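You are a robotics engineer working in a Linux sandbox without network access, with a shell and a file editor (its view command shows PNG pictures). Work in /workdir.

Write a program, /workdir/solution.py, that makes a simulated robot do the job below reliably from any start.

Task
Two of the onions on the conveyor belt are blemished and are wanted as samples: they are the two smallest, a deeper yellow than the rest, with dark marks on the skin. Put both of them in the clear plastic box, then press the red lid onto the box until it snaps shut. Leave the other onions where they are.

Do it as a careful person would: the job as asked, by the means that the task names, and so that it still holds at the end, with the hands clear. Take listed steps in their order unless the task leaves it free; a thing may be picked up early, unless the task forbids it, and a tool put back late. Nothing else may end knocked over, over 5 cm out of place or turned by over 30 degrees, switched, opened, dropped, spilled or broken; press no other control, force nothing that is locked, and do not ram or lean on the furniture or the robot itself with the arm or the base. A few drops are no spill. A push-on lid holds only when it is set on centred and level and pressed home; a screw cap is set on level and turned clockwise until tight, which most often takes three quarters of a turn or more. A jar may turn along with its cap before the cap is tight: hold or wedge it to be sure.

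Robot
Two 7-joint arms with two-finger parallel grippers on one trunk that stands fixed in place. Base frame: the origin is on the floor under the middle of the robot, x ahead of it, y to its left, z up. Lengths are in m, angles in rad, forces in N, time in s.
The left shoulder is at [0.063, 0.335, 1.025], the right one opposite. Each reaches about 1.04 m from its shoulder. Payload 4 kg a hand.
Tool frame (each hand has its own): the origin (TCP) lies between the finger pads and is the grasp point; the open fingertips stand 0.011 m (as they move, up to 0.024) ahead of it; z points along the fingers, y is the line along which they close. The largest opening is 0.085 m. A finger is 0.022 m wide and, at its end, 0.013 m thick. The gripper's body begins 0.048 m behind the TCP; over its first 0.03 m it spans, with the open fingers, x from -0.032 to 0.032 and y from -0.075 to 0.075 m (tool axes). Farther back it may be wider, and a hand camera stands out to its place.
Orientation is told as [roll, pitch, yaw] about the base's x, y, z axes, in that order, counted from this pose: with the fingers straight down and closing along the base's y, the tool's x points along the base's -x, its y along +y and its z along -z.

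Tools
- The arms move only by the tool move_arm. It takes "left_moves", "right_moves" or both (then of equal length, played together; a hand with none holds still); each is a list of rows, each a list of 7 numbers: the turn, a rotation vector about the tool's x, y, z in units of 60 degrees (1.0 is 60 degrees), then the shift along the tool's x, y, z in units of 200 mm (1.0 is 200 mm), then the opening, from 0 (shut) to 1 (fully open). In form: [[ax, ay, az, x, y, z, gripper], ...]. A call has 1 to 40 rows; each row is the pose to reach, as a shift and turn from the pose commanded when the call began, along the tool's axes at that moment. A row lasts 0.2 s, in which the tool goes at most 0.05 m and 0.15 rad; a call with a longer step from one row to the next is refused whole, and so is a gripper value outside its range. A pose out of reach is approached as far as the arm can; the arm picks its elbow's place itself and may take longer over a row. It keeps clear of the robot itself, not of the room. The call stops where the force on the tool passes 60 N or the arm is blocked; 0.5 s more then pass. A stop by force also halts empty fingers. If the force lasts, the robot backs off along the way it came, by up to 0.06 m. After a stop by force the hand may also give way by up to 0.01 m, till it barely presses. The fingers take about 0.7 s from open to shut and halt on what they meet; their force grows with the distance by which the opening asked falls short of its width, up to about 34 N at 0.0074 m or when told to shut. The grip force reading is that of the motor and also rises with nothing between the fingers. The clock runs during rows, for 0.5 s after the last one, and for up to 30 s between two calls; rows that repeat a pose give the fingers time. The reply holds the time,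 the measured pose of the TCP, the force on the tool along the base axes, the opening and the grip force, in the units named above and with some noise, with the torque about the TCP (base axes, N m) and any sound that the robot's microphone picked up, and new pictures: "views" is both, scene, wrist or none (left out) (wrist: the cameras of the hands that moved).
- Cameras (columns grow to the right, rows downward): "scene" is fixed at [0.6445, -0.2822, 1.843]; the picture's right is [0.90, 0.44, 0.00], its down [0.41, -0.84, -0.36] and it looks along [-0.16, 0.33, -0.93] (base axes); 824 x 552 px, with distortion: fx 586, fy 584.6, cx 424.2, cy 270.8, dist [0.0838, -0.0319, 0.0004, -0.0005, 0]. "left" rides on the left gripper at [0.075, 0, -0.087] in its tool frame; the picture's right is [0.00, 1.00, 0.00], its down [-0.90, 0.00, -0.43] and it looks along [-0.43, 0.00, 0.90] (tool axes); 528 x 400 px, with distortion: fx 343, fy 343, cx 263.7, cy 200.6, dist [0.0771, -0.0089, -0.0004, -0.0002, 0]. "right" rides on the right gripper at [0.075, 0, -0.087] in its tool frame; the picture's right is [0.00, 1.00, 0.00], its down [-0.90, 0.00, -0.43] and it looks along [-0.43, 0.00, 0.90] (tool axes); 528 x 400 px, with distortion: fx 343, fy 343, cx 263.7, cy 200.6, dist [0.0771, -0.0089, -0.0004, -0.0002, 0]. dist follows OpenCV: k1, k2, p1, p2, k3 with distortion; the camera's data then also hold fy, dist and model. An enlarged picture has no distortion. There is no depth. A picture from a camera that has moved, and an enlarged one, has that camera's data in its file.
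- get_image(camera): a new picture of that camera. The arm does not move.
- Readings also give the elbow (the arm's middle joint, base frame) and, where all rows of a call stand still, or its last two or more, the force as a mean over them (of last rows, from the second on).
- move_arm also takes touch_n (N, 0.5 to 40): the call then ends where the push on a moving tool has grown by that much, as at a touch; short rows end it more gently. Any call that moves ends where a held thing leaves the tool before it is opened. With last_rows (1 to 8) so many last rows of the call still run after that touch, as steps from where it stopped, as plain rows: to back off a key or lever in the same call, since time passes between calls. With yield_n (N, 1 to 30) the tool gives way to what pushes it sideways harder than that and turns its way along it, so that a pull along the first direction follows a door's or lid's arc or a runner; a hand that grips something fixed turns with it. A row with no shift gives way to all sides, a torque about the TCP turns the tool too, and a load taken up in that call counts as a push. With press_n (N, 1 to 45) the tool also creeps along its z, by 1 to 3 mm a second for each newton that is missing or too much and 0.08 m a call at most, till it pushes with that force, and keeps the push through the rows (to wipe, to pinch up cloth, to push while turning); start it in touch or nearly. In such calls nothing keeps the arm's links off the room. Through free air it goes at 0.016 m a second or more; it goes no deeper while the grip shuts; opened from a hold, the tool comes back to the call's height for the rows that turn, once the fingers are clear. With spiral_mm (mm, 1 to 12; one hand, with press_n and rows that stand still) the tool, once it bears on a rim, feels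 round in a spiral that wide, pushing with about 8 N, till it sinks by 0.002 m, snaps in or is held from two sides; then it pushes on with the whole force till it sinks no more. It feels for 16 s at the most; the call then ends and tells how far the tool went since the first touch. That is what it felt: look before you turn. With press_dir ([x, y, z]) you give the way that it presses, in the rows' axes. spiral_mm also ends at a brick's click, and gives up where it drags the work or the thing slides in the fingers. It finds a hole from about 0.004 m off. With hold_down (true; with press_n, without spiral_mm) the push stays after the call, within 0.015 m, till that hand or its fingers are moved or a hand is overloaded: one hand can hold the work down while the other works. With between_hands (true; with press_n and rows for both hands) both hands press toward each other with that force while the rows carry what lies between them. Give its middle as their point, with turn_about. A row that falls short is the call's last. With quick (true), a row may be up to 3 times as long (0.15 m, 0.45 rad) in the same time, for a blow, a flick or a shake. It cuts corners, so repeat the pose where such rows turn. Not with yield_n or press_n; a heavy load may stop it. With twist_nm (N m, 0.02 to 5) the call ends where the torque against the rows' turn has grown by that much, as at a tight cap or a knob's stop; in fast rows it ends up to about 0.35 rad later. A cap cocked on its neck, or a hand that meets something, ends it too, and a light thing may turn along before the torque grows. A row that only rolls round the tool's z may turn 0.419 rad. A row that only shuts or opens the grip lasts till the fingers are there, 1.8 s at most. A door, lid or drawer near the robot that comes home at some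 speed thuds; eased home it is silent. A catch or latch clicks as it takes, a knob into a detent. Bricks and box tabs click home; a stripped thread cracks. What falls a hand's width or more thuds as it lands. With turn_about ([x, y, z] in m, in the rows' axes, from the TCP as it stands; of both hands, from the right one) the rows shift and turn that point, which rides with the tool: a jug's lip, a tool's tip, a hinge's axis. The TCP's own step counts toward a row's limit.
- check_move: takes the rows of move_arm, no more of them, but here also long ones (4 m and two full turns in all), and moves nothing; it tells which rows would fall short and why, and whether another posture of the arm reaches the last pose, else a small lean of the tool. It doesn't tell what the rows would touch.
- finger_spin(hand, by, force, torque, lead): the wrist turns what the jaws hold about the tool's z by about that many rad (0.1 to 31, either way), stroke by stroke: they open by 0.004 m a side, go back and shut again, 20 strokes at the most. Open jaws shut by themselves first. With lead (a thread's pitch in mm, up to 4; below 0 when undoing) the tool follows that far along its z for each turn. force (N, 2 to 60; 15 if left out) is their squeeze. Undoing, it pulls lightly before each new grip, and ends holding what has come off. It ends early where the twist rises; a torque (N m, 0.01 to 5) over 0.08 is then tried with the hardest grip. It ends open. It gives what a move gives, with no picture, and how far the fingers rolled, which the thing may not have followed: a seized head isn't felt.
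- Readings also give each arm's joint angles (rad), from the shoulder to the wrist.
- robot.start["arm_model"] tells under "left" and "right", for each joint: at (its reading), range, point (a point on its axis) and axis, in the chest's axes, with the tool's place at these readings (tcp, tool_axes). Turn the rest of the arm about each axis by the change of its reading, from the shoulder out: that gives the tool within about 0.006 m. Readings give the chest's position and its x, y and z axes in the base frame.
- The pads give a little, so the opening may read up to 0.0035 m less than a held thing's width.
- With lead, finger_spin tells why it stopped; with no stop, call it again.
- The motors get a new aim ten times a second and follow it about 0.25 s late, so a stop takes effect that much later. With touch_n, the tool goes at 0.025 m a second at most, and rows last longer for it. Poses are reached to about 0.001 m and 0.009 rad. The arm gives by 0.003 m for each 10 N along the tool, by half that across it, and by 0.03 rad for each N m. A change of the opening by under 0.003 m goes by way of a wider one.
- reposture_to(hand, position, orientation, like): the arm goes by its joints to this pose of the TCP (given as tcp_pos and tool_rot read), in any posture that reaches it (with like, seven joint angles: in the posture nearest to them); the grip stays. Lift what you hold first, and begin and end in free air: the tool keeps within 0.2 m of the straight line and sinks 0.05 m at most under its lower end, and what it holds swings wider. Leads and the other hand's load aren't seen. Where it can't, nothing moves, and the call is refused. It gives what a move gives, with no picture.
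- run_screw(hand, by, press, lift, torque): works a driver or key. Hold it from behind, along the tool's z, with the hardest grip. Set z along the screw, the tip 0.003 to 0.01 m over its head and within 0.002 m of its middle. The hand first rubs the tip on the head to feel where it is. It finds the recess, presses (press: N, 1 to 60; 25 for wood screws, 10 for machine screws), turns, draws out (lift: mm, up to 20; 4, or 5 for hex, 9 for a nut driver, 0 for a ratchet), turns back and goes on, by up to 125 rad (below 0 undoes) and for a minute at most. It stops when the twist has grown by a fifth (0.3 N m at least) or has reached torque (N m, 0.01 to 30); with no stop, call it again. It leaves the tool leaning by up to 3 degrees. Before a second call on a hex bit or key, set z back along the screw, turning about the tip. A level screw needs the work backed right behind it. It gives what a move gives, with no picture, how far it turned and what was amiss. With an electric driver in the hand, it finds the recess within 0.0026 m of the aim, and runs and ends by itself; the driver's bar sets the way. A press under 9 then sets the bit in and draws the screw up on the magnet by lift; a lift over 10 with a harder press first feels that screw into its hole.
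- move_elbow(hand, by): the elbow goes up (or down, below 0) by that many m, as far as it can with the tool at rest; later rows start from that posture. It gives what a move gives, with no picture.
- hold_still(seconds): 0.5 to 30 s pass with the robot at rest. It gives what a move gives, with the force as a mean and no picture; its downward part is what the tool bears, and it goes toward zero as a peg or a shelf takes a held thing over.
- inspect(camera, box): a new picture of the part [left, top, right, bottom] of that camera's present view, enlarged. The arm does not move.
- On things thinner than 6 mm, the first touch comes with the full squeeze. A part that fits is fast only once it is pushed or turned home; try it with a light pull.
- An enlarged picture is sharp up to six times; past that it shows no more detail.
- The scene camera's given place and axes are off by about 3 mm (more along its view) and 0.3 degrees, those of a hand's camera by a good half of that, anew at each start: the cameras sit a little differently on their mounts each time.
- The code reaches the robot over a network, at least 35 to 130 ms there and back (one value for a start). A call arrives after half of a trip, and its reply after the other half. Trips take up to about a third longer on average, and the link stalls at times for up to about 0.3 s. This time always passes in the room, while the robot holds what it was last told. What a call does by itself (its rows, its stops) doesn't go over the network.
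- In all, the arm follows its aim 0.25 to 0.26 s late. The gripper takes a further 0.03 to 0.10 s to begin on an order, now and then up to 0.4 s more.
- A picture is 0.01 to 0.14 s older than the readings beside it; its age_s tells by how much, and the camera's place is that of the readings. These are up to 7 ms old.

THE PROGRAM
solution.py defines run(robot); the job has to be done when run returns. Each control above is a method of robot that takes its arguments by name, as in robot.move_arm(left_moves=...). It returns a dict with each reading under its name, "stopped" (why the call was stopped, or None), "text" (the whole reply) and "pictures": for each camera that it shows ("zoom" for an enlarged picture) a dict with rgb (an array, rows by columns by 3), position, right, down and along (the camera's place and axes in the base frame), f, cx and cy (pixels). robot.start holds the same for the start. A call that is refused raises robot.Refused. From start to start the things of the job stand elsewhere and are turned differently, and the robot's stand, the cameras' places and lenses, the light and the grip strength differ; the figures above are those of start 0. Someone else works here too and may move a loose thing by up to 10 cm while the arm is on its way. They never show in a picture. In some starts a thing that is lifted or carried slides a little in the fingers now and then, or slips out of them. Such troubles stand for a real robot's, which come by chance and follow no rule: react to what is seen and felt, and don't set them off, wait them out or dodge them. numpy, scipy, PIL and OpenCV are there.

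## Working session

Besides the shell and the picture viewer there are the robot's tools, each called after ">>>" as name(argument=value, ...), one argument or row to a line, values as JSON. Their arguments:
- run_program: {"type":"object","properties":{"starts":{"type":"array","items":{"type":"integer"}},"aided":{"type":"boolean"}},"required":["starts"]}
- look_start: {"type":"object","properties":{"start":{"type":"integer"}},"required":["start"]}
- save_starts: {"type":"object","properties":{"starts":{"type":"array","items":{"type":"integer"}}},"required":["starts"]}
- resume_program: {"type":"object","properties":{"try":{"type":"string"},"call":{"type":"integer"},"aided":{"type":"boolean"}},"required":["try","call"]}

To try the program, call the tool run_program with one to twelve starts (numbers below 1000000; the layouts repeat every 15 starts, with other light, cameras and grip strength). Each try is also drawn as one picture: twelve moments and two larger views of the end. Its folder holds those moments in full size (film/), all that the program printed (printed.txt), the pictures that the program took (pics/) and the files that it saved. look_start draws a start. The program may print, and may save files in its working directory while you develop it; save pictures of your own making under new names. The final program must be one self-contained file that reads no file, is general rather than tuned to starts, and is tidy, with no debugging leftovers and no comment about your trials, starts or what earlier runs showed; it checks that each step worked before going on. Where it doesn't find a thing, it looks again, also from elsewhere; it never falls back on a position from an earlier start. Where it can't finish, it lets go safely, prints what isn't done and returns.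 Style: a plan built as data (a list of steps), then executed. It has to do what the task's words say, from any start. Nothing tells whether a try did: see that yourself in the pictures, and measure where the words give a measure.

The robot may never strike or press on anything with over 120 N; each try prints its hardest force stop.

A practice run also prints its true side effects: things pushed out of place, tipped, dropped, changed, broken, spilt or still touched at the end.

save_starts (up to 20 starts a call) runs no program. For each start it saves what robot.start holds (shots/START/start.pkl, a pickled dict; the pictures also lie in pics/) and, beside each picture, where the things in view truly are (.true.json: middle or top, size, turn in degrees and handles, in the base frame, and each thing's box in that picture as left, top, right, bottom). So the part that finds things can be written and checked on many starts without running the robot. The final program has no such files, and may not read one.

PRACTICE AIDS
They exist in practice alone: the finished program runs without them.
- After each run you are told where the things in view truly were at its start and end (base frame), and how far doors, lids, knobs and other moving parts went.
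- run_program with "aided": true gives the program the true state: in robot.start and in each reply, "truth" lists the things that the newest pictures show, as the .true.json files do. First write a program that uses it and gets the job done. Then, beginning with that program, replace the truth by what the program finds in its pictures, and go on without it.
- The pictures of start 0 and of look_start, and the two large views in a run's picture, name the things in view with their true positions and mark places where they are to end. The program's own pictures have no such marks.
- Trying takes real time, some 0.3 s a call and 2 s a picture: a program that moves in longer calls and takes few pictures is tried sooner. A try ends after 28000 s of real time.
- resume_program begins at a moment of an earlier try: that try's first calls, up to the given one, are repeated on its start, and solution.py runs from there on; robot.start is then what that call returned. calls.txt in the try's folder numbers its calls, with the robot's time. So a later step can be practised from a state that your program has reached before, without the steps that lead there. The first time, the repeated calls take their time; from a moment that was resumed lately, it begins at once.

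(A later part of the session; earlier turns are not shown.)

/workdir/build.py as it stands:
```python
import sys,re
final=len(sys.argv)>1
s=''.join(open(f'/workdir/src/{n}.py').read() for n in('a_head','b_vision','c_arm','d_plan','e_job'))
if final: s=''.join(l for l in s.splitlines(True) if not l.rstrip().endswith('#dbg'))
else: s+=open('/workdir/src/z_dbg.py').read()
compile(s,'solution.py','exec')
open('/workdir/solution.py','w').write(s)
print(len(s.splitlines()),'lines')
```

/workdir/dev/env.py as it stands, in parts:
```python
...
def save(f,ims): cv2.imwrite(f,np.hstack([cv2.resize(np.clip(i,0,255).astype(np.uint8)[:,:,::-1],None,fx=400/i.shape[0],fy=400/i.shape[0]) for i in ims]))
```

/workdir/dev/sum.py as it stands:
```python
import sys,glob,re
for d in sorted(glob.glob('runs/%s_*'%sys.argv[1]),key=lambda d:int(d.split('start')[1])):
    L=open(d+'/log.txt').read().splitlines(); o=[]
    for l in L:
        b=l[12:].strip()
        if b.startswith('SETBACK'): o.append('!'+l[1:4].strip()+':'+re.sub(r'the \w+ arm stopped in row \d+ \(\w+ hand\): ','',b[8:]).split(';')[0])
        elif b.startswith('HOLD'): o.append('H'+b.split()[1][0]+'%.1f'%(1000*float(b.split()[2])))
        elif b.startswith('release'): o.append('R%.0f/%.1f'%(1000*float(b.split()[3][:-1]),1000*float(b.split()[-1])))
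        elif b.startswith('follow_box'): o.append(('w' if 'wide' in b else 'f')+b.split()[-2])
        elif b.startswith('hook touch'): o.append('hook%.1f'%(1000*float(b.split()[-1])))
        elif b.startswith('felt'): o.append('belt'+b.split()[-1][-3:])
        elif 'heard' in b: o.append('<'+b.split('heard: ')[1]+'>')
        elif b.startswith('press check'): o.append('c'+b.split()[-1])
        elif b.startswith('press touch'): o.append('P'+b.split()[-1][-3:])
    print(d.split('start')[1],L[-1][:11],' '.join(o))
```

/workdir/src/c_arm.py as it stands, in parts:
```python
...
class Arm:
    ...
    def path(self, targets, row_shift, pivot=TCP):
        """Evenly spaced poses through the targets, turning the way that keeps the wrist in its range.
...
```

```bash
cd /workdir; python3 dev/sum.py 037 | cut -c1-170; python3 build.py final; python3 - <<'E'
import re,ast
s=open('solution.py').read(); t=ast.parse(s)
names=set()
for n in ast.walk(t):
    if isinstance(n,(ast.FunctionDef,ast.ClassDef)): names.add(n.name)
    if isinstance(n,ast.Name) and isinstance(n.ctx,ast.Store): names.add(n.id)
    if isinstance(n,ast.Attribute) and isinstance(n.ctx,ast.Store): names.add(n.attr)
    if isinstance(n,ast.alias): names.add(n.name)
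    if isinstance(n,ast.arg): names.add(n.arg)
print('unused',[n for n in names if len(re.findall(r'\b%s\b'%n,s))<2])
print('long',[i+1 for i,l in enumerate(s.splitlines()) if len(l)>120],'dbg' in s, 'open(' in s)
E
sed -n '/^# -* the job/,$p' solution.py
```

```text
95 [ 75 186.1] Hl65.7 f0.92 R1/65.7 Hl64.0 f0.93 R1/64.0 Hr12.2 belt503 f1.00 hook-2.6 <snap> c1.00 P759
98 [ 79 202.9] Hr63.9 f0.92 R3/63.9 Hl61.1 f0.94 R1/61.1 Hr12.0 belt495 f0.77 w0.77 hook2.3 c1.00 P761 <snap>
99 [ 78 197.0] Hr65.7 f0.93 R2/65.7 Hl64.4 f0.98 R1/64.1 Hl12.1 belt498 f0.94 hook-2.0 c1.00 P759 <snap>
100 [ 75 177.6] Hl64.0 f0.96 R4/63.3 Hl65.6 f0.98 R1/65.0 Hl11.9 belt493 f0.94 hook-0.2 c1.00 P761 <snap>
101 [ 76 188.3] Hl67.4 f0.99 R5/65.3 Hl64.6 f0.94 R2/64.6 Hl11.8 belt495 f0.94 hook-2.0 c1.00 P759 <snap>
102 [ 78 202.7] Hr67.1 f0.94 R3/67.1 Hl64.3 f0.92 R2/62.8 Hr12.0 belt499 f0.89 w0.89 hook3.8 c1.00 P759 <snap>
103 [ 72 178.6] Hl66.4 f0.95 R6/65.6 Hl64.8 f0.86 w0.86 R8/64.8 Hl12.3 belt494 f1.00 hook0.4 c1.00 P761 <snap>
104 [ 79 194.4] Hr65.2 f0.96 R2/65.2 Hl64.0 f0.95 R1/63.0 Hl12.1 belt500 f0.94 hook-2.5 <snap> c1.00 P760
105 [ 80 215.7] Hr66.8 f0.82 w0.85 R2/66.8 Hl64.3 f0.94 R2/64.3 Hr12.1 belt498 f0.94 hook-2.2 c1.00 P761 <snap>
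106 [ 76 189.7] Hl68.1 f0.96 R1/67.8 Hl65.5 f0.90 R2/64.6 Hl11.6 belt501 f0.88 w0.88 hook-1.3 c1.00 P759 <snap>
107 [ 92 208.9] Hl65.0 f0.96 R2/64.1 Hl65.2 f0.98 R1/64.5 Hl12.2 belt495 f1.00 !58:the held thing left the tool Hl12.0 f1.00 hook7.0 c1.00 P794 <snap>
108 [ 75 204.5] Hr65.3 f0.86 w0.86 R1/65.3 Hr64.5 f0.96 R1/64.5 Hl12.1 belt497 f0.97 hook1.7 c1.00 P759 <snap>
1306 lines
unused ['__mul__', 'numpy', 'run']
long [] False False
# ---------------------------------------------------------------- the job

SAMPLES_WANTED = 2
SURVEY_TRIES = 6
PRESS_FORCES = (22, 34)
OTHER_VIEWPOINTS = np.array([(0, 0, 0), (0, 0, 0), (0, 0.04, 0.02), (0, -0.04, 0.02), (-0.03, 0, 0.03)])


def require(condition, problem):
    if not condition:
        raise Setback(problem)


def level_gap(a, b):
    return math.hypot(*(a.at - b.at)[:2])


def same_way(pose, like):
    return min(either_way(pose), key=lambda option: option.gap(like)[1])


@dataclass
class Load:
    """What a hand holds: where it was taken from, and the opening that lets it go."""
    arm: Arm
    taken_at: Pose
    width: float
    open_width: float

    @property
    def held(self):
        return self.arm.width > 0.6 * self.width


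class Job:
    def __init__(self, robot):
        self.link = Link(robot)
        self.arms = [Arm(self.link, side) for side in ("left", "right")]
        self.scene = Scene()
        self.samples, self.unconfirmed = [], []
        self.boxed = self.presses = self.setbacks = 0
        self.load = None
        self.lid_is_set = self.lid_is_shut = False

    # ---- getting about

    def travel(self, arm, target):
        """Go up, across above everything on the belt, and gently down again."""
        above = arm.raised(target, self.scene.carry_z)
        arm.move(arm.raised(arm.pose, self.scene.carry_z), above)
        if above.at[2] > target.at[2] + 0.001:
            require(not arm.feel(target, 4, 0.01), "something is in the hand's way")

    def park(self, arm):
        place = arm.shoulder + (0.24, 0.245 * arm.outward, 0.175)
        if np.linalg.norm(arm.pose.at - place) > 0.03:
            self.travel(arm, Pose(place, tool_axes(arm.heading(place) + math.pi)))
            arm.untwist()

    def use(self, arm, opening=FULL_OPENING):
        """Make room for one hand."""
        for other in self.arms:
            if other is not arm:
                self.park(other)
        arm.grip = opening
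        return arm

    def nearest_arm(self, point):
        return min(self.arms, key=lambda arm: np.linalg.norm(point - arm.shoulder))

    def look_from(self, arm, point, standoff):
        """Take a picture with a hand's camera; after repeated setbacks, from a little elsewhere."""
        point = point + OTHER_VIEWPOINTS[self.setbacks % len(OTHER_VIEWPOINTS)]
        self.travel(self.use(arm), arm.raised(arm.aimed_at(point, standoff), self.scene.carry_z))
        return arm.picture()

    def take_hold(self, arm, width, tolerance):
        open_width = arm.grip
        arm.set_grip(0.0)
        self.load = Load(arm, arm.pose, arm.width, open_width)
        require(abs(arm.width - width) < tolerance, f"the jaws shut to {arm.width:.3f} m instead of {width:.3f} m")

    def release(self, open_width):
        self.load.arm.set_grip(open_width)
        self.load = None

    def let_go(self):
        """Put back whatever is still held."""
        if self.load and self.load.held and self.load.width > 0.005:
            arm, place = self.load.arm, self.load.taken_at
            if np.linalg.norm(arm.pose.at - place.at) > 0.005:
                arm.move(arm.raised(arm.pose, self.scene.carry_z), arm.raised(place, self.scene.carry_z))
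                arm.feel(place, 3)
            self.release(self.load.open_width)
        self.load = None

    def clear_hands(self):
        self.let_go()
        for arm in self.arms:
            self.park(arm)

    # ---- looking

    def views(self):
        """The scene camera's picture, then the hands' own from over each part of the belt."""
        self.clear_hands()
        yield self.link.picture("scene")
        for arm, (x, y) in itertools.product(self.arms, ((0.64, 0.35), (0.86, 0.35), (0.86, 0.08), (0.64, 0.08))):
            yield self.look_from(arm, np.array([x, y * arm.outward, self.scene.belt_z]), 0.33)

    def survey(self):
        """Find the lid, the box and the samples that are still on the belt."""
        scene, lid, box, onions = self.scene, None, None, []
        for picture in self.views():
            lid = lid or find_lid(picture, WORK_AREA, scene.belt_z + LID_HEIGHT)
            if lid and self.covers_box(lid):
                scene.lid = lid
                self.look_at_lid(self.nearest_arm(lid.at))
                return
            box = box or find_box(picture, WORK_AREA, scene.belt_z + BOX_HEIGHT)
            if box:
                scene.set_box(box)
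            scene.onions = onions = distinct(onions + find_onions(picture, WORK_AREA, scene.belt_z))
            if lid and box and self.single_out_samples() + max(self.boxed, len(scene.boxed)) >= SAMPLES_WANTED:
                break
        require(lid and box, "the box or the lid is not to be seen")
        scene.lid = lid
        self.look_into_box(self.nearest_arm(box.at))

    def single_out_samples(self):
        """List the loose onions that look blemished, the likeliest first; returns how many are beyond doubt."""
        loose = self.scene.loose
        usual_yellow = np.median([onion.yellow for onion in loose]) if loose else 0.0
        score = {onion: sample_score(onion, usual_yellow) for onion in loose}
        doubts = {onion: sum(level_gap(onion, other) < 0.025 for other in self.unconfirmed) for onion in loose}
        self.samples = sorted((onion for onion in loose if score[onion] > 0.5),
                              key=lambda onion: (doubts[onion], -score[onion]))
        return sum(score[onion] > 1.5 and not doubts[onion] for onion in self.samples)

    def covers_box(self, lid):
        return (self.boxed >= SAMPLES_WANTED and lid.at[2] > self.scene.belt_z + 0.07
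                and level_gap(lid, self.scene.box) < 0.14)

    def look_into_box(self, arm):
        """Measure the box closely, and with it the belt's height, and see which onions lie in it."""
        scene = self.scene
        picture = self.look_from(arm, scene.box.at, 0.18)
        box = find_box(picture, area_round(scene.box.at, 0.25), scene.box.at[2])
        require(box and level_gap(box, scene.box) < 0.04, "the box is not where it was")
        loose = scene.loose
        scene.set_box(box)
        seen = find_onions(picture, area_round(box.at, 0.14), scene.belt_z + BOX_FLOOR)
        scene.onions = loose + [onion for onion in seen if scene.in_box(onion)]
        self.boxed = max(self.boxed, len(scene.boxed))

    def look_at_lid(self, arm):
        """Measure the lid closely and judge how it lies; a lid that has been set on goes where the box goes."""
        scene = self.scene
        picture = self.look_from(arm, scene.lid.at, 0.18)
        lid = find_lid(picture, area_round(scene.lid.at, 0.3), scene.lid.at[2])
        require(lid and level_gap(lid, scene.lid) < 0.04, "the lid is not where it was")
        scene.lid = lid
        seated = lid_over_box(scene.box, 0, 0)
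        level = abs(lid.at[2] - seated.at[2]) < 0.008 and lid.tilt < RAD(4)
        centred = level_gap(lid, seated) < 0.012 and same_way(lid, seated).gap(seated)[1] < RAD(5)
        if level and self.lid_is_set:
            scene.box = level_pose((*lid.at[:2], scene.box.at[2]), lid.yaw)
        on_box = level and (centred or self.lid_is_set)
        self.lid_is_set = on_box and (self.link.heard_snap or self.presses < len(PRESS_FORCES))

    def find_again(self, picture, onion, tolerance):
        """Confirm a sample from close by, and bring its place and those of its neighbours up to date."""
        scene = self.scene
        seen = find_onions(picture, area_round(onion.at, 0.16), scene.ground_under(onion))
        match = min(seen, key=lambda other: level_gap(other, onion), default=None)
        if not match or level_gap(match, onion) > tolerance or sample_score(match, match.yellow) < -1.5:
            self.unconfirmed.append(onion)
            raise Setback("the blemished onion is not where it was")
        for sighting in seen:
            known = min(scene.onions, key=lambda other: level_gap(other, sighting))
            if level_gap(known, sighting) < 0.03:
                known.at = sighting.at
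            else:
                scene.onions.append(sighting)

    def box_beside_load(self, picture):
        """Measure the box from over it with a thing in the hand; returns how far it was off."""
        known = self.scene.box
        box = follow_box(picture, known, LEVEL if self.scene.belt_was_felt else LEVEL_NEAR_HEIGHT)
        require(box, "the box is not where it was")
        self.scene.set_box(box)
        return level_gap(box, known) + 0.1 * box.gap(known)[1]

    # ---- the samples

    def put_sample_in_box(self):
        require(self.samples, "no blemished onion is to be seen")
        onion, count = self.samples[0], self.boxed
        releases = {arm: choose_release(arm, self.scene, SAMPLE_RADIUS) for arm in self.arms}
        arm = min(self.arms, key=lambda arm: choose_grasp(arm, self.scene, onion).cost + releases[arm].cost)
        require(releases[arm].pose, "the box is out of reach")
        self.pick_onion(arm, onion)
        self.place_onion(arm, releases[arm].pose)
        self.look_into_box(arm)
        require(self.boxed > count, "the onion is not in the box")

    def pick_onion(self, arm, onion):
        self.find_again(self.look_from(arm, onion.at, 0.15), onion, 0.025)
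        grasp = choose_grasp(arm, self.scene, onion)
        require(grasp.pose, "the onion is out of reach")
        self.scene.tried_holds.append(grasp.pose)
        self.travel(arm, view_before_grasp(self.scene, grasp.pose))
        self.find_again(arm.picture(), onion, 0.01)
        target = Pose(onion.at, grasp.pose.axes)
        arm.settle(target.shifted(UP * 0.055))
        arm.feel(target, 3, 0.008)
        require(arm.pose.gap(target)[0] < 0.012, "the fingers met something on the way to the onion")
        self.take_hold(arm, 2 * SAMPLE_RADIUS, 0.012)
        self.samples.remove(onion)
        self.scene.onions.remove(onion)

    def place_onion(self, arm, target):
        in_box = self.scene.box.inverse() * target
        for _ in range(3):
            view = onion_showing_box(self.scene, (self.scene.box * in_box).axes)
            self.travel(arm, arm.raised(view, self.scene.carry_z))
            picture = arm.picture()
            picture.hide(arm.pose.to_base(ball_points(0.04)))
            if self.box_beside_load(picture) < 0.012:
                break
        else:
            raise Setback("the box does not keep its place")
        target = self.scene.box * in_box
        require(arm.reaches(target), "the box has moved out of reach")
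        arm.settle(arm.raised(target, self.scene.carry_z - 0.01))
        arm.feel(target, 3, 0.008)
        require(self.load.held, "the onion slipped out")
        require(arm.pose.gap(target)[0] < 0.025, "the hand met something on the way into the box")
        self.release(arm.width + RELEASE_GAP + 0.002)
        arm.move(arm.raised(arm.pose, self.scene.carry_z), row_shift=0.015)

    # ---- the lid

    def set_lid_on_box(self):
        self.look_at_lid(self.choose_lid_hold().arm)
        hold = self.choose_lid_hold()
        self.scene.box = hold.box
        self.pick_lid(hold)
        self.hook_lid(hold.arm, self.line_up_lid(hold.arm, hold.pinch))
        self.look_at_lid(hold.arm)
        require(self.lid_is_set, "the lid does not lie centred and level on the box")

    def choose_lid_hold(self):
        hold = choose_pinch(self.arms, self.scene)
        require(hold.cost < math.inf, "no hand reaches both the lid and the box")
        return hold

    def pick_lid(self, hold):
        scene, arm = self.scene, self.use(hold.arm, PINCH_OPENING)
        scene.tried_holds.append(hold.lid * hold.pinch)
        self.travel(arm, (hold.lid * hold.pinch).shifted(UP * PINCH_HOVER))
        fit = fit_contour(lid_contour, arm.picture(), hold.lid, LEVEL_NEAR_HEIGHT)
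        require(fit.agreement > 0.7, "the lid is not where it was")
        target = fit.pose * hold.pinch
        arm.move(target.shifted(UP * 0.015))
        arm.settle(target.shifted(UP * 0.015))
        touched = arm.feel(target.shifted(UP * -0.009), 2, 0.0015)
        require(arm.pose.at[2] < target.at[2] + 0.008, "the fingers met something on the way to the lid's rim")
        felt_belt_z = (arm.pose * hold.pinch.inverse()).at[2] + PINCH_GIVE - LID_HEIGHT
        self.take_hold(arm, LID_RIM_WIDTH - 0.002, 0.004)
        if touched and fit.pose.tilt < RAD(1.5) and abs(felt_belt_z - scene.belt_z) < 0.008:
            scene.belt_z, scene.belt_was_felt = felt_belt_z, True
            scene.set_box(scene.box)
        arm.move(arm.pose.shifted(UP * PINCH_HOVER), row_shift=0.01)

    def line_up_lid(self, arm, pinch):
        """See the lid and the box's near end in one picture; returns the tool's pose in the lid's frame."""
        for _ in range(3):
            arm.move(arm.raised(arm.pose, self.scene.carry_z))
            arm.move(lid_showing_box(self.scene.box) * pinch, row_shift=0.03, pivot=pinch.inverse().at)
            picture = arm.picture()
            fit = fit_contour(lid_contour, picture, arm.pose * pinch.inverse(), IN_THE_JAWS,
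                              (0.012, 0.007, 0.004, 0.0025, 0.002))
            require(self.load.held and fit.agreement > 0.6, "the lid has slipped in the fingers")
            if self.box_beside_load(picture) < 0.012:
                self.link.heard_snap, self.presses = False, 0
                return fit.pose.inverse() * arm.pose
        raise Setback("the box does not keep its place")

    def hook_lid(self, arm, pinch):
        """Hook the held end over the rim, which lines box and lid up, and swing the far end down."""
        box = self.scene.box
        arm.move(lid_over_box(box, 0.012, HOOK_TILT, 0.03) * pinch, row_shift=0.02)
        arm.settle(lid_over_box(box, 0.012, HOOK_TILT, 0.012) * pinch)
        expected = lid_over_box(box, 0.012, HOOK_TILT) * pinch
        touched = arm.feel(expected.shifted(UP * -0.008), 1.5, 0.0015)
        lift = arm.pose.at[2] - expected.at[2]
        require(touched and self.load.held and lift < 0.008, "the lid's end did not go over the rim")
        arm.move(*[lid_over_box(box, overhang, HOOK_TILT * share, lift) * pinch
                   for overhang, share in ((0.0, 1), (-0.001, 0.75), (-0.002, 0.5), (-0.003, 0.25), (-0.004, 0))],
                 row_shift=0.002)
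        self.release(PINCH_OPENING)
        arm.move(arm.pose.shifted(UP * PINCH_HOVER), row_shift=0.01)
        self.scene.lid = lid_over_box(box, -0.003, 0)

    def press_lid_shut(self):
        lid = self.scene.lid
        middle = lid.at - UP * LID_RECESS
        arm = self.use(self.nearest_arm(middle), 0.0)
        heading = arm.heading(middle)
        leans = [tool_axes(heading + math.pi, lean_toward(heading, RAD(lean))) for lean in range(0, 60, 4)]
        poses = [Pose(middle - fingertip(0) * axes[:, 2], axes) for axes in leans]
        target = next((pose for pose in poses if arm.reaches(pose.shifted(UP * 0.03))), None)
        require(target, "the box is out of reach")
        self.travel(arm, target.shifted(UP * 0.025))
        fit = fit_contour(lid_contour, arm.picture(), lid, LEVEL_NEAR_HEIGHT)
        require(fit.agreement > 0.55, "the lid is not where it was")
        require(arm.feel(target.shifted(UP * -0.01), 2, 0.002), "the fingers did not find the lid")
        force = PRESS_FORCES[min(self.presses, len(PRESS_FORCES) - 1)]
        arm.play([arm.pose] * 7, press_n=force, press_dir=(-UP @ arm.pose.axes).tolist())
        self.presses += 1
        arm.play(arm.path([arm.pose.shifted(UP * 0.07)], 0.015))
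        self.look_at_lid(arm)
        self.lid_is_shut = self.lid_is_set and self.link.heard_snap
        require(self.lid_is_shut, "the lid did not snap shut")


@dataclass
class Step:
    goal: str
    action: Callable
    is_done: Callable
    tries: int


PLAN = [
    Step("the first blemished onion is in the box", Job.put_sample_in_box, lambda job: job.boxed >= 1, 8),
    Step("the second blemished onion is in the box", Job.put_sample_in_box, lambda job: job.boxed >= 2, 8),
    Step("the lid lies centred and level on the box", Job.set_lid_on_box, lambda job: job.lid_is_set, 14),
    Step("the lid has snapped shut", Job.press_lid_shut, lambda job: job.lid_is_shut, 5),
]


def attempt(action, job):
    try:
        action(job)
    except (Setback, ValueError) as setback:
        print(f"Setback: {setback}.")
        job.setbacks += 1
        return False
    return True


def run(robot):
    job = Job(robot)
    tries_left = {step.goal: step.tries for step in PLAN}
    up_to_date = False
    while up_to_date or any(attempt(Job.survey, job) for _ in range(SURVEY_TRIES)):
        step = next((step for step in PLAN if not step.is_done(job)), None)
        if step is None or tries_left[step.goal] == 0:
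            break
        tries_left[step.goal] -= 1
        up_to_date = attempt(step.action, job)
        if up_to_date:
            job.setbacks = 0
    any(attempt(Job.clear_hands, job) for _ in range(3))
    undone = [step.goal for step in PLAN if not step.is_done(job)]
    print("Not achieved: " + "; ".join(undone) + "." if undone else "Both samples are in the box and the lid is shut.")
```

```bash
cd /workdir && wc -l solution.py && cp solution.py /tmp/sol_before.py && python3 build.py final && diff solution.py /tmp/sol_before.py && echo same && python3 -m pyflakes solution.py; grep -n "open(\|dbg\|truth" solution.py; ls
```

```text
1306 solution.py
1306 lines
same
build.py
dev
pics
runs
shots
solution.py
src
start0
python3.13: No module named pyflakes
```

>>> run_program(
  starts=[1000,1001,1002,1003,1004,1005,1006,1007,1008,1009,1010,1011],
  aided=false,
)

```text
start 1000: the program ran to its end; ended at 179 s after 77 calls; force stops 0; side effects: none; picture: runs/038_start1000/film.png
truly, at the start (base frame, m): blemished onion middle [0.876, 0.399, 0.882], turned 92.0 degrees; sample box middle [0.594, 0.264, 0.899], turned 127.0 degrees; blemished onion middle [0.808, 0.065, 0.882], turned 32.0 degrees; lid middle [0.64, 0.013, 0.868], turned 0.0 degrees; onion middle [0.724, -0.147, 0.883], turned 0.0 degrees
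truly, at the end (base frame, m): sample box middle [0.596, 0.263, 0.899], turned 126.0 degrees
Both samples are in the box and the lid is shut.

start 1001: the program ran to its end; ended at 178 s after 75 calls; force stops 0; side effects: none; picture: runs/038_start1001/film.png
truly, at the start (base frame, m): blemished onion middle [0.823, 0.168, 0.882], turned -88.0 degrees; sample box middle [0.658, 0.283, 0.899], turned 68.0 degrees; blemished onion middle [0.948, 0.019, 0.882], turned 155.0 degrees
truly, at the end (base frame, m): sample box middle [0.659, 0.284, 0.899], turned 68.0 degrees
Both samples are in the box and the lid is shut.

start 1002: the program ran to its end; ended at 197 s after 78 calls; force stops 0; side effects: none; picture: runs/038_start1002/film.png
truly, at the start (base frame, m): blemished onion middle [0.848, 0.28, 0.882], turned 66.0 degrees; sample box middle [0.54, 0.038, 0.899], turned 77.0 degrees; blemished onion middle [0.755, -0.13, 0.882], turned 162.0 degrees; lid middle [0.59, -0.199, 0.868], turned 0.0 degrees
truly, at the end (base frame, m): sample box middle [0.541, 0.039, 0.899], turned 77.0 degrees
Both samples are in the box and the lid is shut.

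start 1003: the program ran to its end; ended at 181 s after 75 calls; force stops 0; side effects: none; picture: runs/038_start1003/film.png
truly, at the start (base frame, m): blemished onion middle [0.811, 0.122, 0.882], turned 88.0 degrees; sample box middle [0.618, 0.381, 0.899], turned 94.0 degrees; blemished onion middle [0.889, -0.053, 0.882], turned 76.0 degrees; lid middle [0.64, 0.005, 0.868], turned 0.0 degrees; onion middle [0.724, -0.156, 0.883], turned 0.0 degrees
truly, at the end (base frame, m): lid middle [0.62, 0.385, 0.948], turned 93.0 degrees
Both samples are in the box and the lid is shut.

start 1004: the program ran to its end; ended at 177 s after 73 calls; force stops 0; side effects: none; picture: runs/038_start1004/film.png
truly, at the start (base frame, m): blemished onion middle [0.796, 0.399, 0.882], turned 62.0 degrees; sample box middle [0.576, 0.206, 0.899], turned 101.0 degrees; blemished onion middle [0.924, -0.074, 0.882], turned 97.0 degrees; lid middle [0.64, -0.049, 0.868], turned 0.0 degrees
truly, at the end (base frame, m): 
Both samples are in the box and the lid is shut.

start 1005: the program ran to its end; ended at 210 s after 78 calls; force stops 0; side effects: none; picture: runs/038_start1005/film.png
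truly, at the start (base frame, m): blemished onion middle [0.728, 0.219, 0.882], turned 29.0 degrees; sample box middle [0.547, 0.072, 0.899], turned -144.0 degrees; blemished onion middle [0.757, -0.181, 0.882], turned -65.0 degrees; lid middle [0.59, -0.228, 0.868], turned 0.0 degrees; onion middle [0.674, -0.388, 0.883], turned 0.0 degrees
truly, at the end (base frame, m): 
Both samples are in the box and the lid is shut.

start 1006: the program ran to its end; ended at 176 s after 75 calls; force stops 0; side effects: none; picture: runs/038_start1006/film.png
truly, at the start (base frame, m): blemished onion middle [0.778, 0.262, 0.882], turned 86.0 degrees; sample box middle [0.61, 0.39, 0.899], turned -162.0 degrees; blemished onion middle [0.9, 0.072, 0.882], turned 100.0 degrees; lid middle [0.64, 0.015, 0.868], turned 0.0 degrees; onion middle [0.778, 0.365, 0.885], turned 0.0 degrees
truly, at the end (base frame, m): sample box middle [0.613, 0.391, 0.899], turned -161.0 degrees; lid middle [0.613, 0.391, 0.946], turned 19.0 degrees
Both samples are in the box and the lid is shut.

start 1007: the program ran to its end; ended at 219 s after 89 calls; force stops 0; side effects: none; picture: runs/038_start1007/film.png
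truly, at the start (base frame, m): blemished onion middle [0.77, 0.13, 0.882], turned -67.0 degrees; sample box middle [0.622, 0.308, 0.899], turned -68.0 degrees; blemished onion middle [0.878, -0.027, 0.882], turned 46.0 degrees
truly, at the end (base frame, m): 
Setback: the left arm stopped in row 6 (left hand): the held thing left the tool; the commanded pose is now the measured one.
Both samples are in the box and the lid is shut.

start 1008: the program ran to its end; ended at 194 s after 77 calls; force stops 0; side effects: none; picture: runs/038_start1008/film.png
truly, at the start (base frame, m): blemished onion middle [0.879, -0.028, 0.882], turned -75.0 degrees; sample box middle [0.6, 0.09, 0.899], turned 143.0 degrees; blemished onion middle [0.917, -0.137, 0.882], turned 98.0 degrees; lid middle [0.64, -0.114, 0.868], turned 0.0 degrees
truly, at the end (base frame, m): 
Both samples are in the box and the lid is shut.

start 1009: the program ran to its end; ended at 191 s after 74 calls; force stops 0; side effects: none; picture: runs/038_start1009/film.png
truly, at the start (base frame, m): blemished onion middle [0.78, 0.367, 0.882], turned -95.0 degrees; sample box middle [0.689, 0.029, 0.899], turned -172.0 degrees; blemished onion middle [0.818, -0.212, 0.882], turned -153.0 degrees; lid middle [0.64, -0.169, 0.868], turned 0.0 degrees; onion middle [0.724, -0.329, 0.883], turned 0.0 degrees
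truly, at the end (base frame, m): 
Both samples are in the box and the lid is shut.

start 1010: the program ran to its end; ended at 210 s after 81 calls; force stops 0; side effects: none; picture: runs/038_start1010/film.png
truly, at the start (base frame, m): blemished onion middle [0.862, 0.292, 0.882], turned -77.0 degrees; sample box middle [0.615, 0.128, 0.899], turned 92.0 degrees; blemished onion middle [0.887, -0.142, 0.882], turned 163.0 degrees; lid middle [0.64, -0.221, 0.868], turned 0.0 degrees
truly, at the end (base frame, m): 
Both samples are in the box and the lid is shut.

start 1011: the program ran to its end; ended at 212 s after 88 calls; force stops 0; side effects: none; picture: runs/038_start1011/film.png
truly, at the start (base frame, m): blemished onion middle [0.606, 0.127, 0.882], turned 89.0 degrees; sample box middle [0.596, -0.096, 0.899], turned 166.0 degrees; blemished onion middle [0.776, -0.33, 0.882], turned -28.0 degrees; lid middle [0.59, -0.279, 0.868], turned 0.0 degrees
truly, at the end (base frame, m): sample box middle [0.597, -0.096, 0.899], turned 166.0 degrees
Setback: the right arm stopped in row 1 (right hand): the held thing left the tool; the commanded pose is now the measured one.
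Both samples are in the box and the lid is shut.
```

View /workdir/runs/038_start1007/film.png

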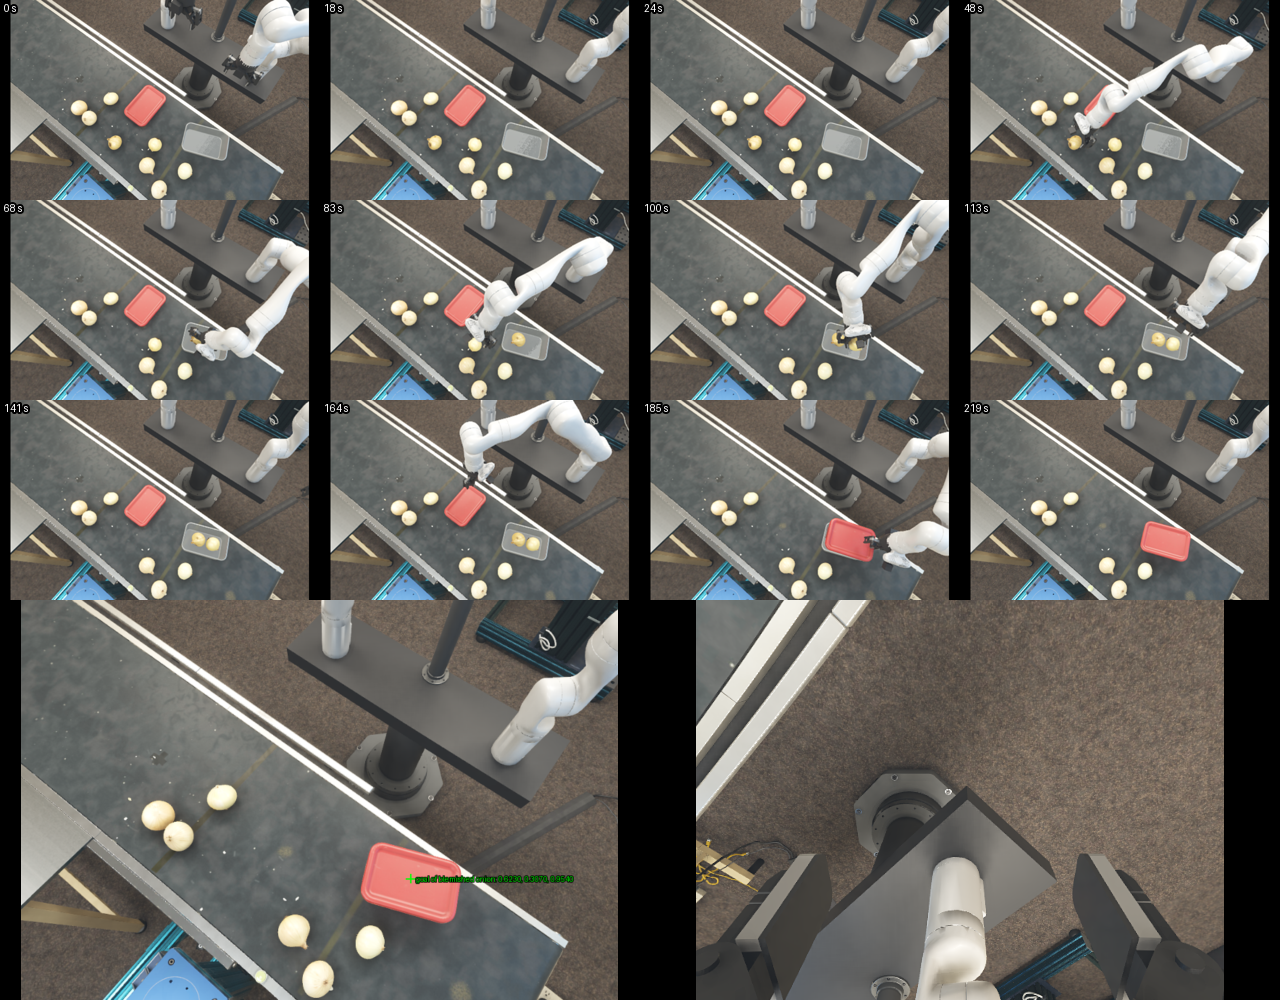

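View /workdir/runs/038_start1011/film.png

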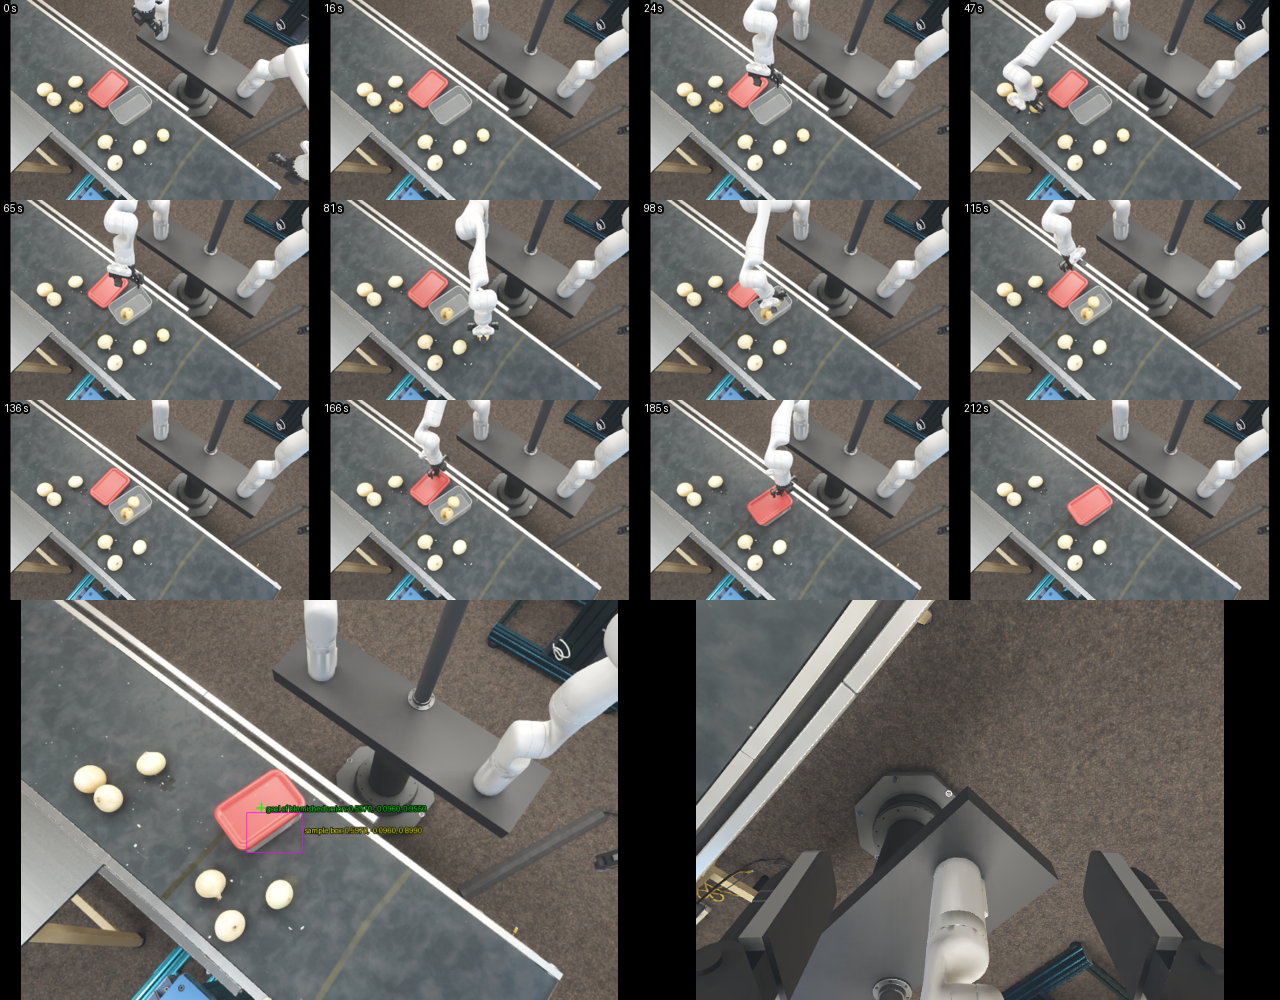

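```bash
cd /workdir && ls runs/038_start1007 runs/038_start1007/film runs/038_start1007/pics | head -90; cat runs/038_start1007/calls.txt | cut -c1-170 | tail -45
```

```text
runs/038_start1007:
calls.txt
film
film.png
pics
printed.txt
solution.py

runs/038_start1007/film:
00_0s.png
01_18s.png
02_24s.png
03_48s.png
04_68s.png
05_83s.png
06_100s.png
07_113s.png
08_141s.png
09_164s.png
10_185s.png
11_219s.png

runs/038_start1007/pics:
000_left.json
000_left.png
000_right.json
000_right.png
000_scene.json
000_scene.png
011_scene.json
011_scene.png
014_left.json
014_left.png
017_left.json
017_left.png
021_left.json
021_left.png
029_left.json
029_left.png
038_left.json
038_left.png
041_left.json
041_left.png
045_left.json
045_left.png
051_left.json
051_left.png
061_left.json
061_left.png
063_left.json
063_left.png
067_left.json
067_left.png
076_scene.json
076_scene.png
079_left.json
079_left.png
081_left.json
081_left.png
085_left.json
085_left.png
095_left.json
095_left.png
105_left.json
105_left.png
108_left.json
108_left.png
114_left.json
114_left.png
45 118.0 s move_arm
46 118.2 s get_image
47 122.8 s move_arm
48 126.8 s move_arm
49 126.9 s get_image
50 128.2 s move_arm
51 131.8 s move_arm
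52 133.4 s move_arm
53 135.6 s move_arm
54 140.8 s move_arm
55 142.4 s move_arm
56 142.5 s get_image
57 150.9 s move_arm
58 151.0 s get_image
59 156.5 s move_arm
60 156.6 s get_image
61 163.7 s move_arm
62 167.8 s move_arm
63 167.8 s get_image
64 169.2 s move_arm
65 170.3 s move_arm
66 171.5 s move_arm
67 174.9 s move_arm
68 176.5 s move_arm
69 178.3 s move_arm
70 179.9 s move_arm
71 183.3 s move_arm
72 183.3 s get_image
73 185.1 s move_arm
74 186.3 s move_arm
75 189.5 s move_arm
76 193.5 s move_arm
77 195.5 s move_arm
78 197.3 s move_arm
79 199.5 s move_arm
80 199.6 s get_image
81 202.6 s move_arm
82 203.8 s move_arm
83 203.9 s get_image
84 208.0 s move_arm
85 210.4 s move_arm
86 212.4 s move_arm
87 215.1 s move_arm
88 215.2 s get_image
89 218.9 s move_arm
```

```bash
cd /workdir && cat > dev/mont.py <<'EOF'
import sys,glob,os
from PIL import Image, ImageDraw
run=sys.argv[1]; out=sys.argv[2]; starts=sys.argv[3:]
W,H=412,276
im=Image.new('RGB',(W*4,H*len(starts)))
for r,s in enumerate(starts):
    d=f'runs/{run}_start{s}'
    fs=sorted(glob.glob(d+'/film/*.png'))
    for c,i in enumerate([1,7,8,-1]):
        a=Image.open(fs[i]).convert('RGB').resize((W,H))
        ImageDraw.Draw(a).text((4,4),f'{s} {os.path.basename(fs[i])}',fill=(255,255,0))
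        im.paste(a,(c*W,r*H))
im.save(out)
EOF
python3 dev/mont.py 038 /tmp/m1.png 1000 1001 1002 1003 1004
python3 dev/mont.py 038 /tmp/m2.png 1005 1006 1008 1009 1010
cat runs/038_start1011/calls.txt | sed -n 40,62p; cat runs/038_start1011/printed.txt; ls runs/038_start1011/pics/*.png | tr '\n' ' '; ls runs/038_start1007/pics/*.png | tr '\n' ' '
```

```text
40 102.2 s move_arm
41 104.8 s move_arm
42 104.9 s get_image
43 109.9 s move_arm
44 110.0 s get_image
45 115.4 s move_arm
46 119.5 s move_arm
47 119.6 s get_image
48 120.9 s move_arm
49 124.7 s move_arm
50 126.3 s move_arm
51 128.1 s move_arm
52 129.7 s move_arm
53 130.4 s move_arm
54 135.7 s move_arm
55 135.8 s get_image
56 143.5 s move_arm
57 143.6 s get_image
58 148.5 s move_arm
59 148.6 s get_image
60 154.3 s move_arm
61 158.2 s move_arm
62 158.3 s get_image
Setback: the right arm stopped in row 1 (right hand): the held thing left the tool; the commanded pose is now the measured one.
Both samples are in the box and the lid is shut.
runs/038_start1011/pics/000_left.png runs/038_start1011/pics/000_right.png runs/038_start1011/pics/000_scene.png runs/038_start1011/pics/008_scene.png runs/038_start1011/pics/011_right.png runs/038_start1011/pics/014_right.png runs/038_start1011/pics/018_right.png runs/038_start1011/pics/024_right.png runs/038_start1011/pics/034_right.png runs/038_start1011/pics/037_right.png runs/038_start1011/pics/041_right.png runs/038_start1011/pics/048_right.png runs/038_start1011/pics/058_right.png runs/038_start1011/pics/060_right.png runs/038_start1011/pics/064_right.png runs/038_start1011/pics/074_scene.png runs/038_start1011/pics/077_right.png runs/038_start1011/pics/079_right.png runs/038_start1011/pics/083_right.png runs/038_start1011/pics/093_right.png runs/038_start1011/pics/103_right.png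 runs/038_start1011/pics/107_right.png runs/038_start1011/pics/113_right.png runs/038_start1007/pics/000_left.png runs/038_start1007/pics/000_right.png runs/038_start1007/pics/000_scene.png runs/038_start1007/pics/011_scene.png runs/038_start1007/pics/014_left.png runs/038_start1007/pics/017_left.png runs/038_start1007/pics/021_left.png runs/038_start1007/pics/029_left.png runs/038_start1007/pics/038_left.png runs/038_start1007/pics/041_left.png runs/038_start1007/pics/045_left.png runs/038_start1007/pics/051_left.png runs/038_start1007/pics/061_left.png runs/038_start1007/pics/063_left.png runs/038_start1007/pics/067_left.png runs/038_start1007/pics/076_scene.png runs/038_start1007/pics/079_left.png runs/038_start1007/pics/081_left.png runs/038_start1007/pics/085_left.png runs/038_start1007/pics/095_left.png runs/038_start1007/pics/105_left.png runs/038_start1007/pics/108_left.png runs/038_start1007/pics/114_left.png 
```

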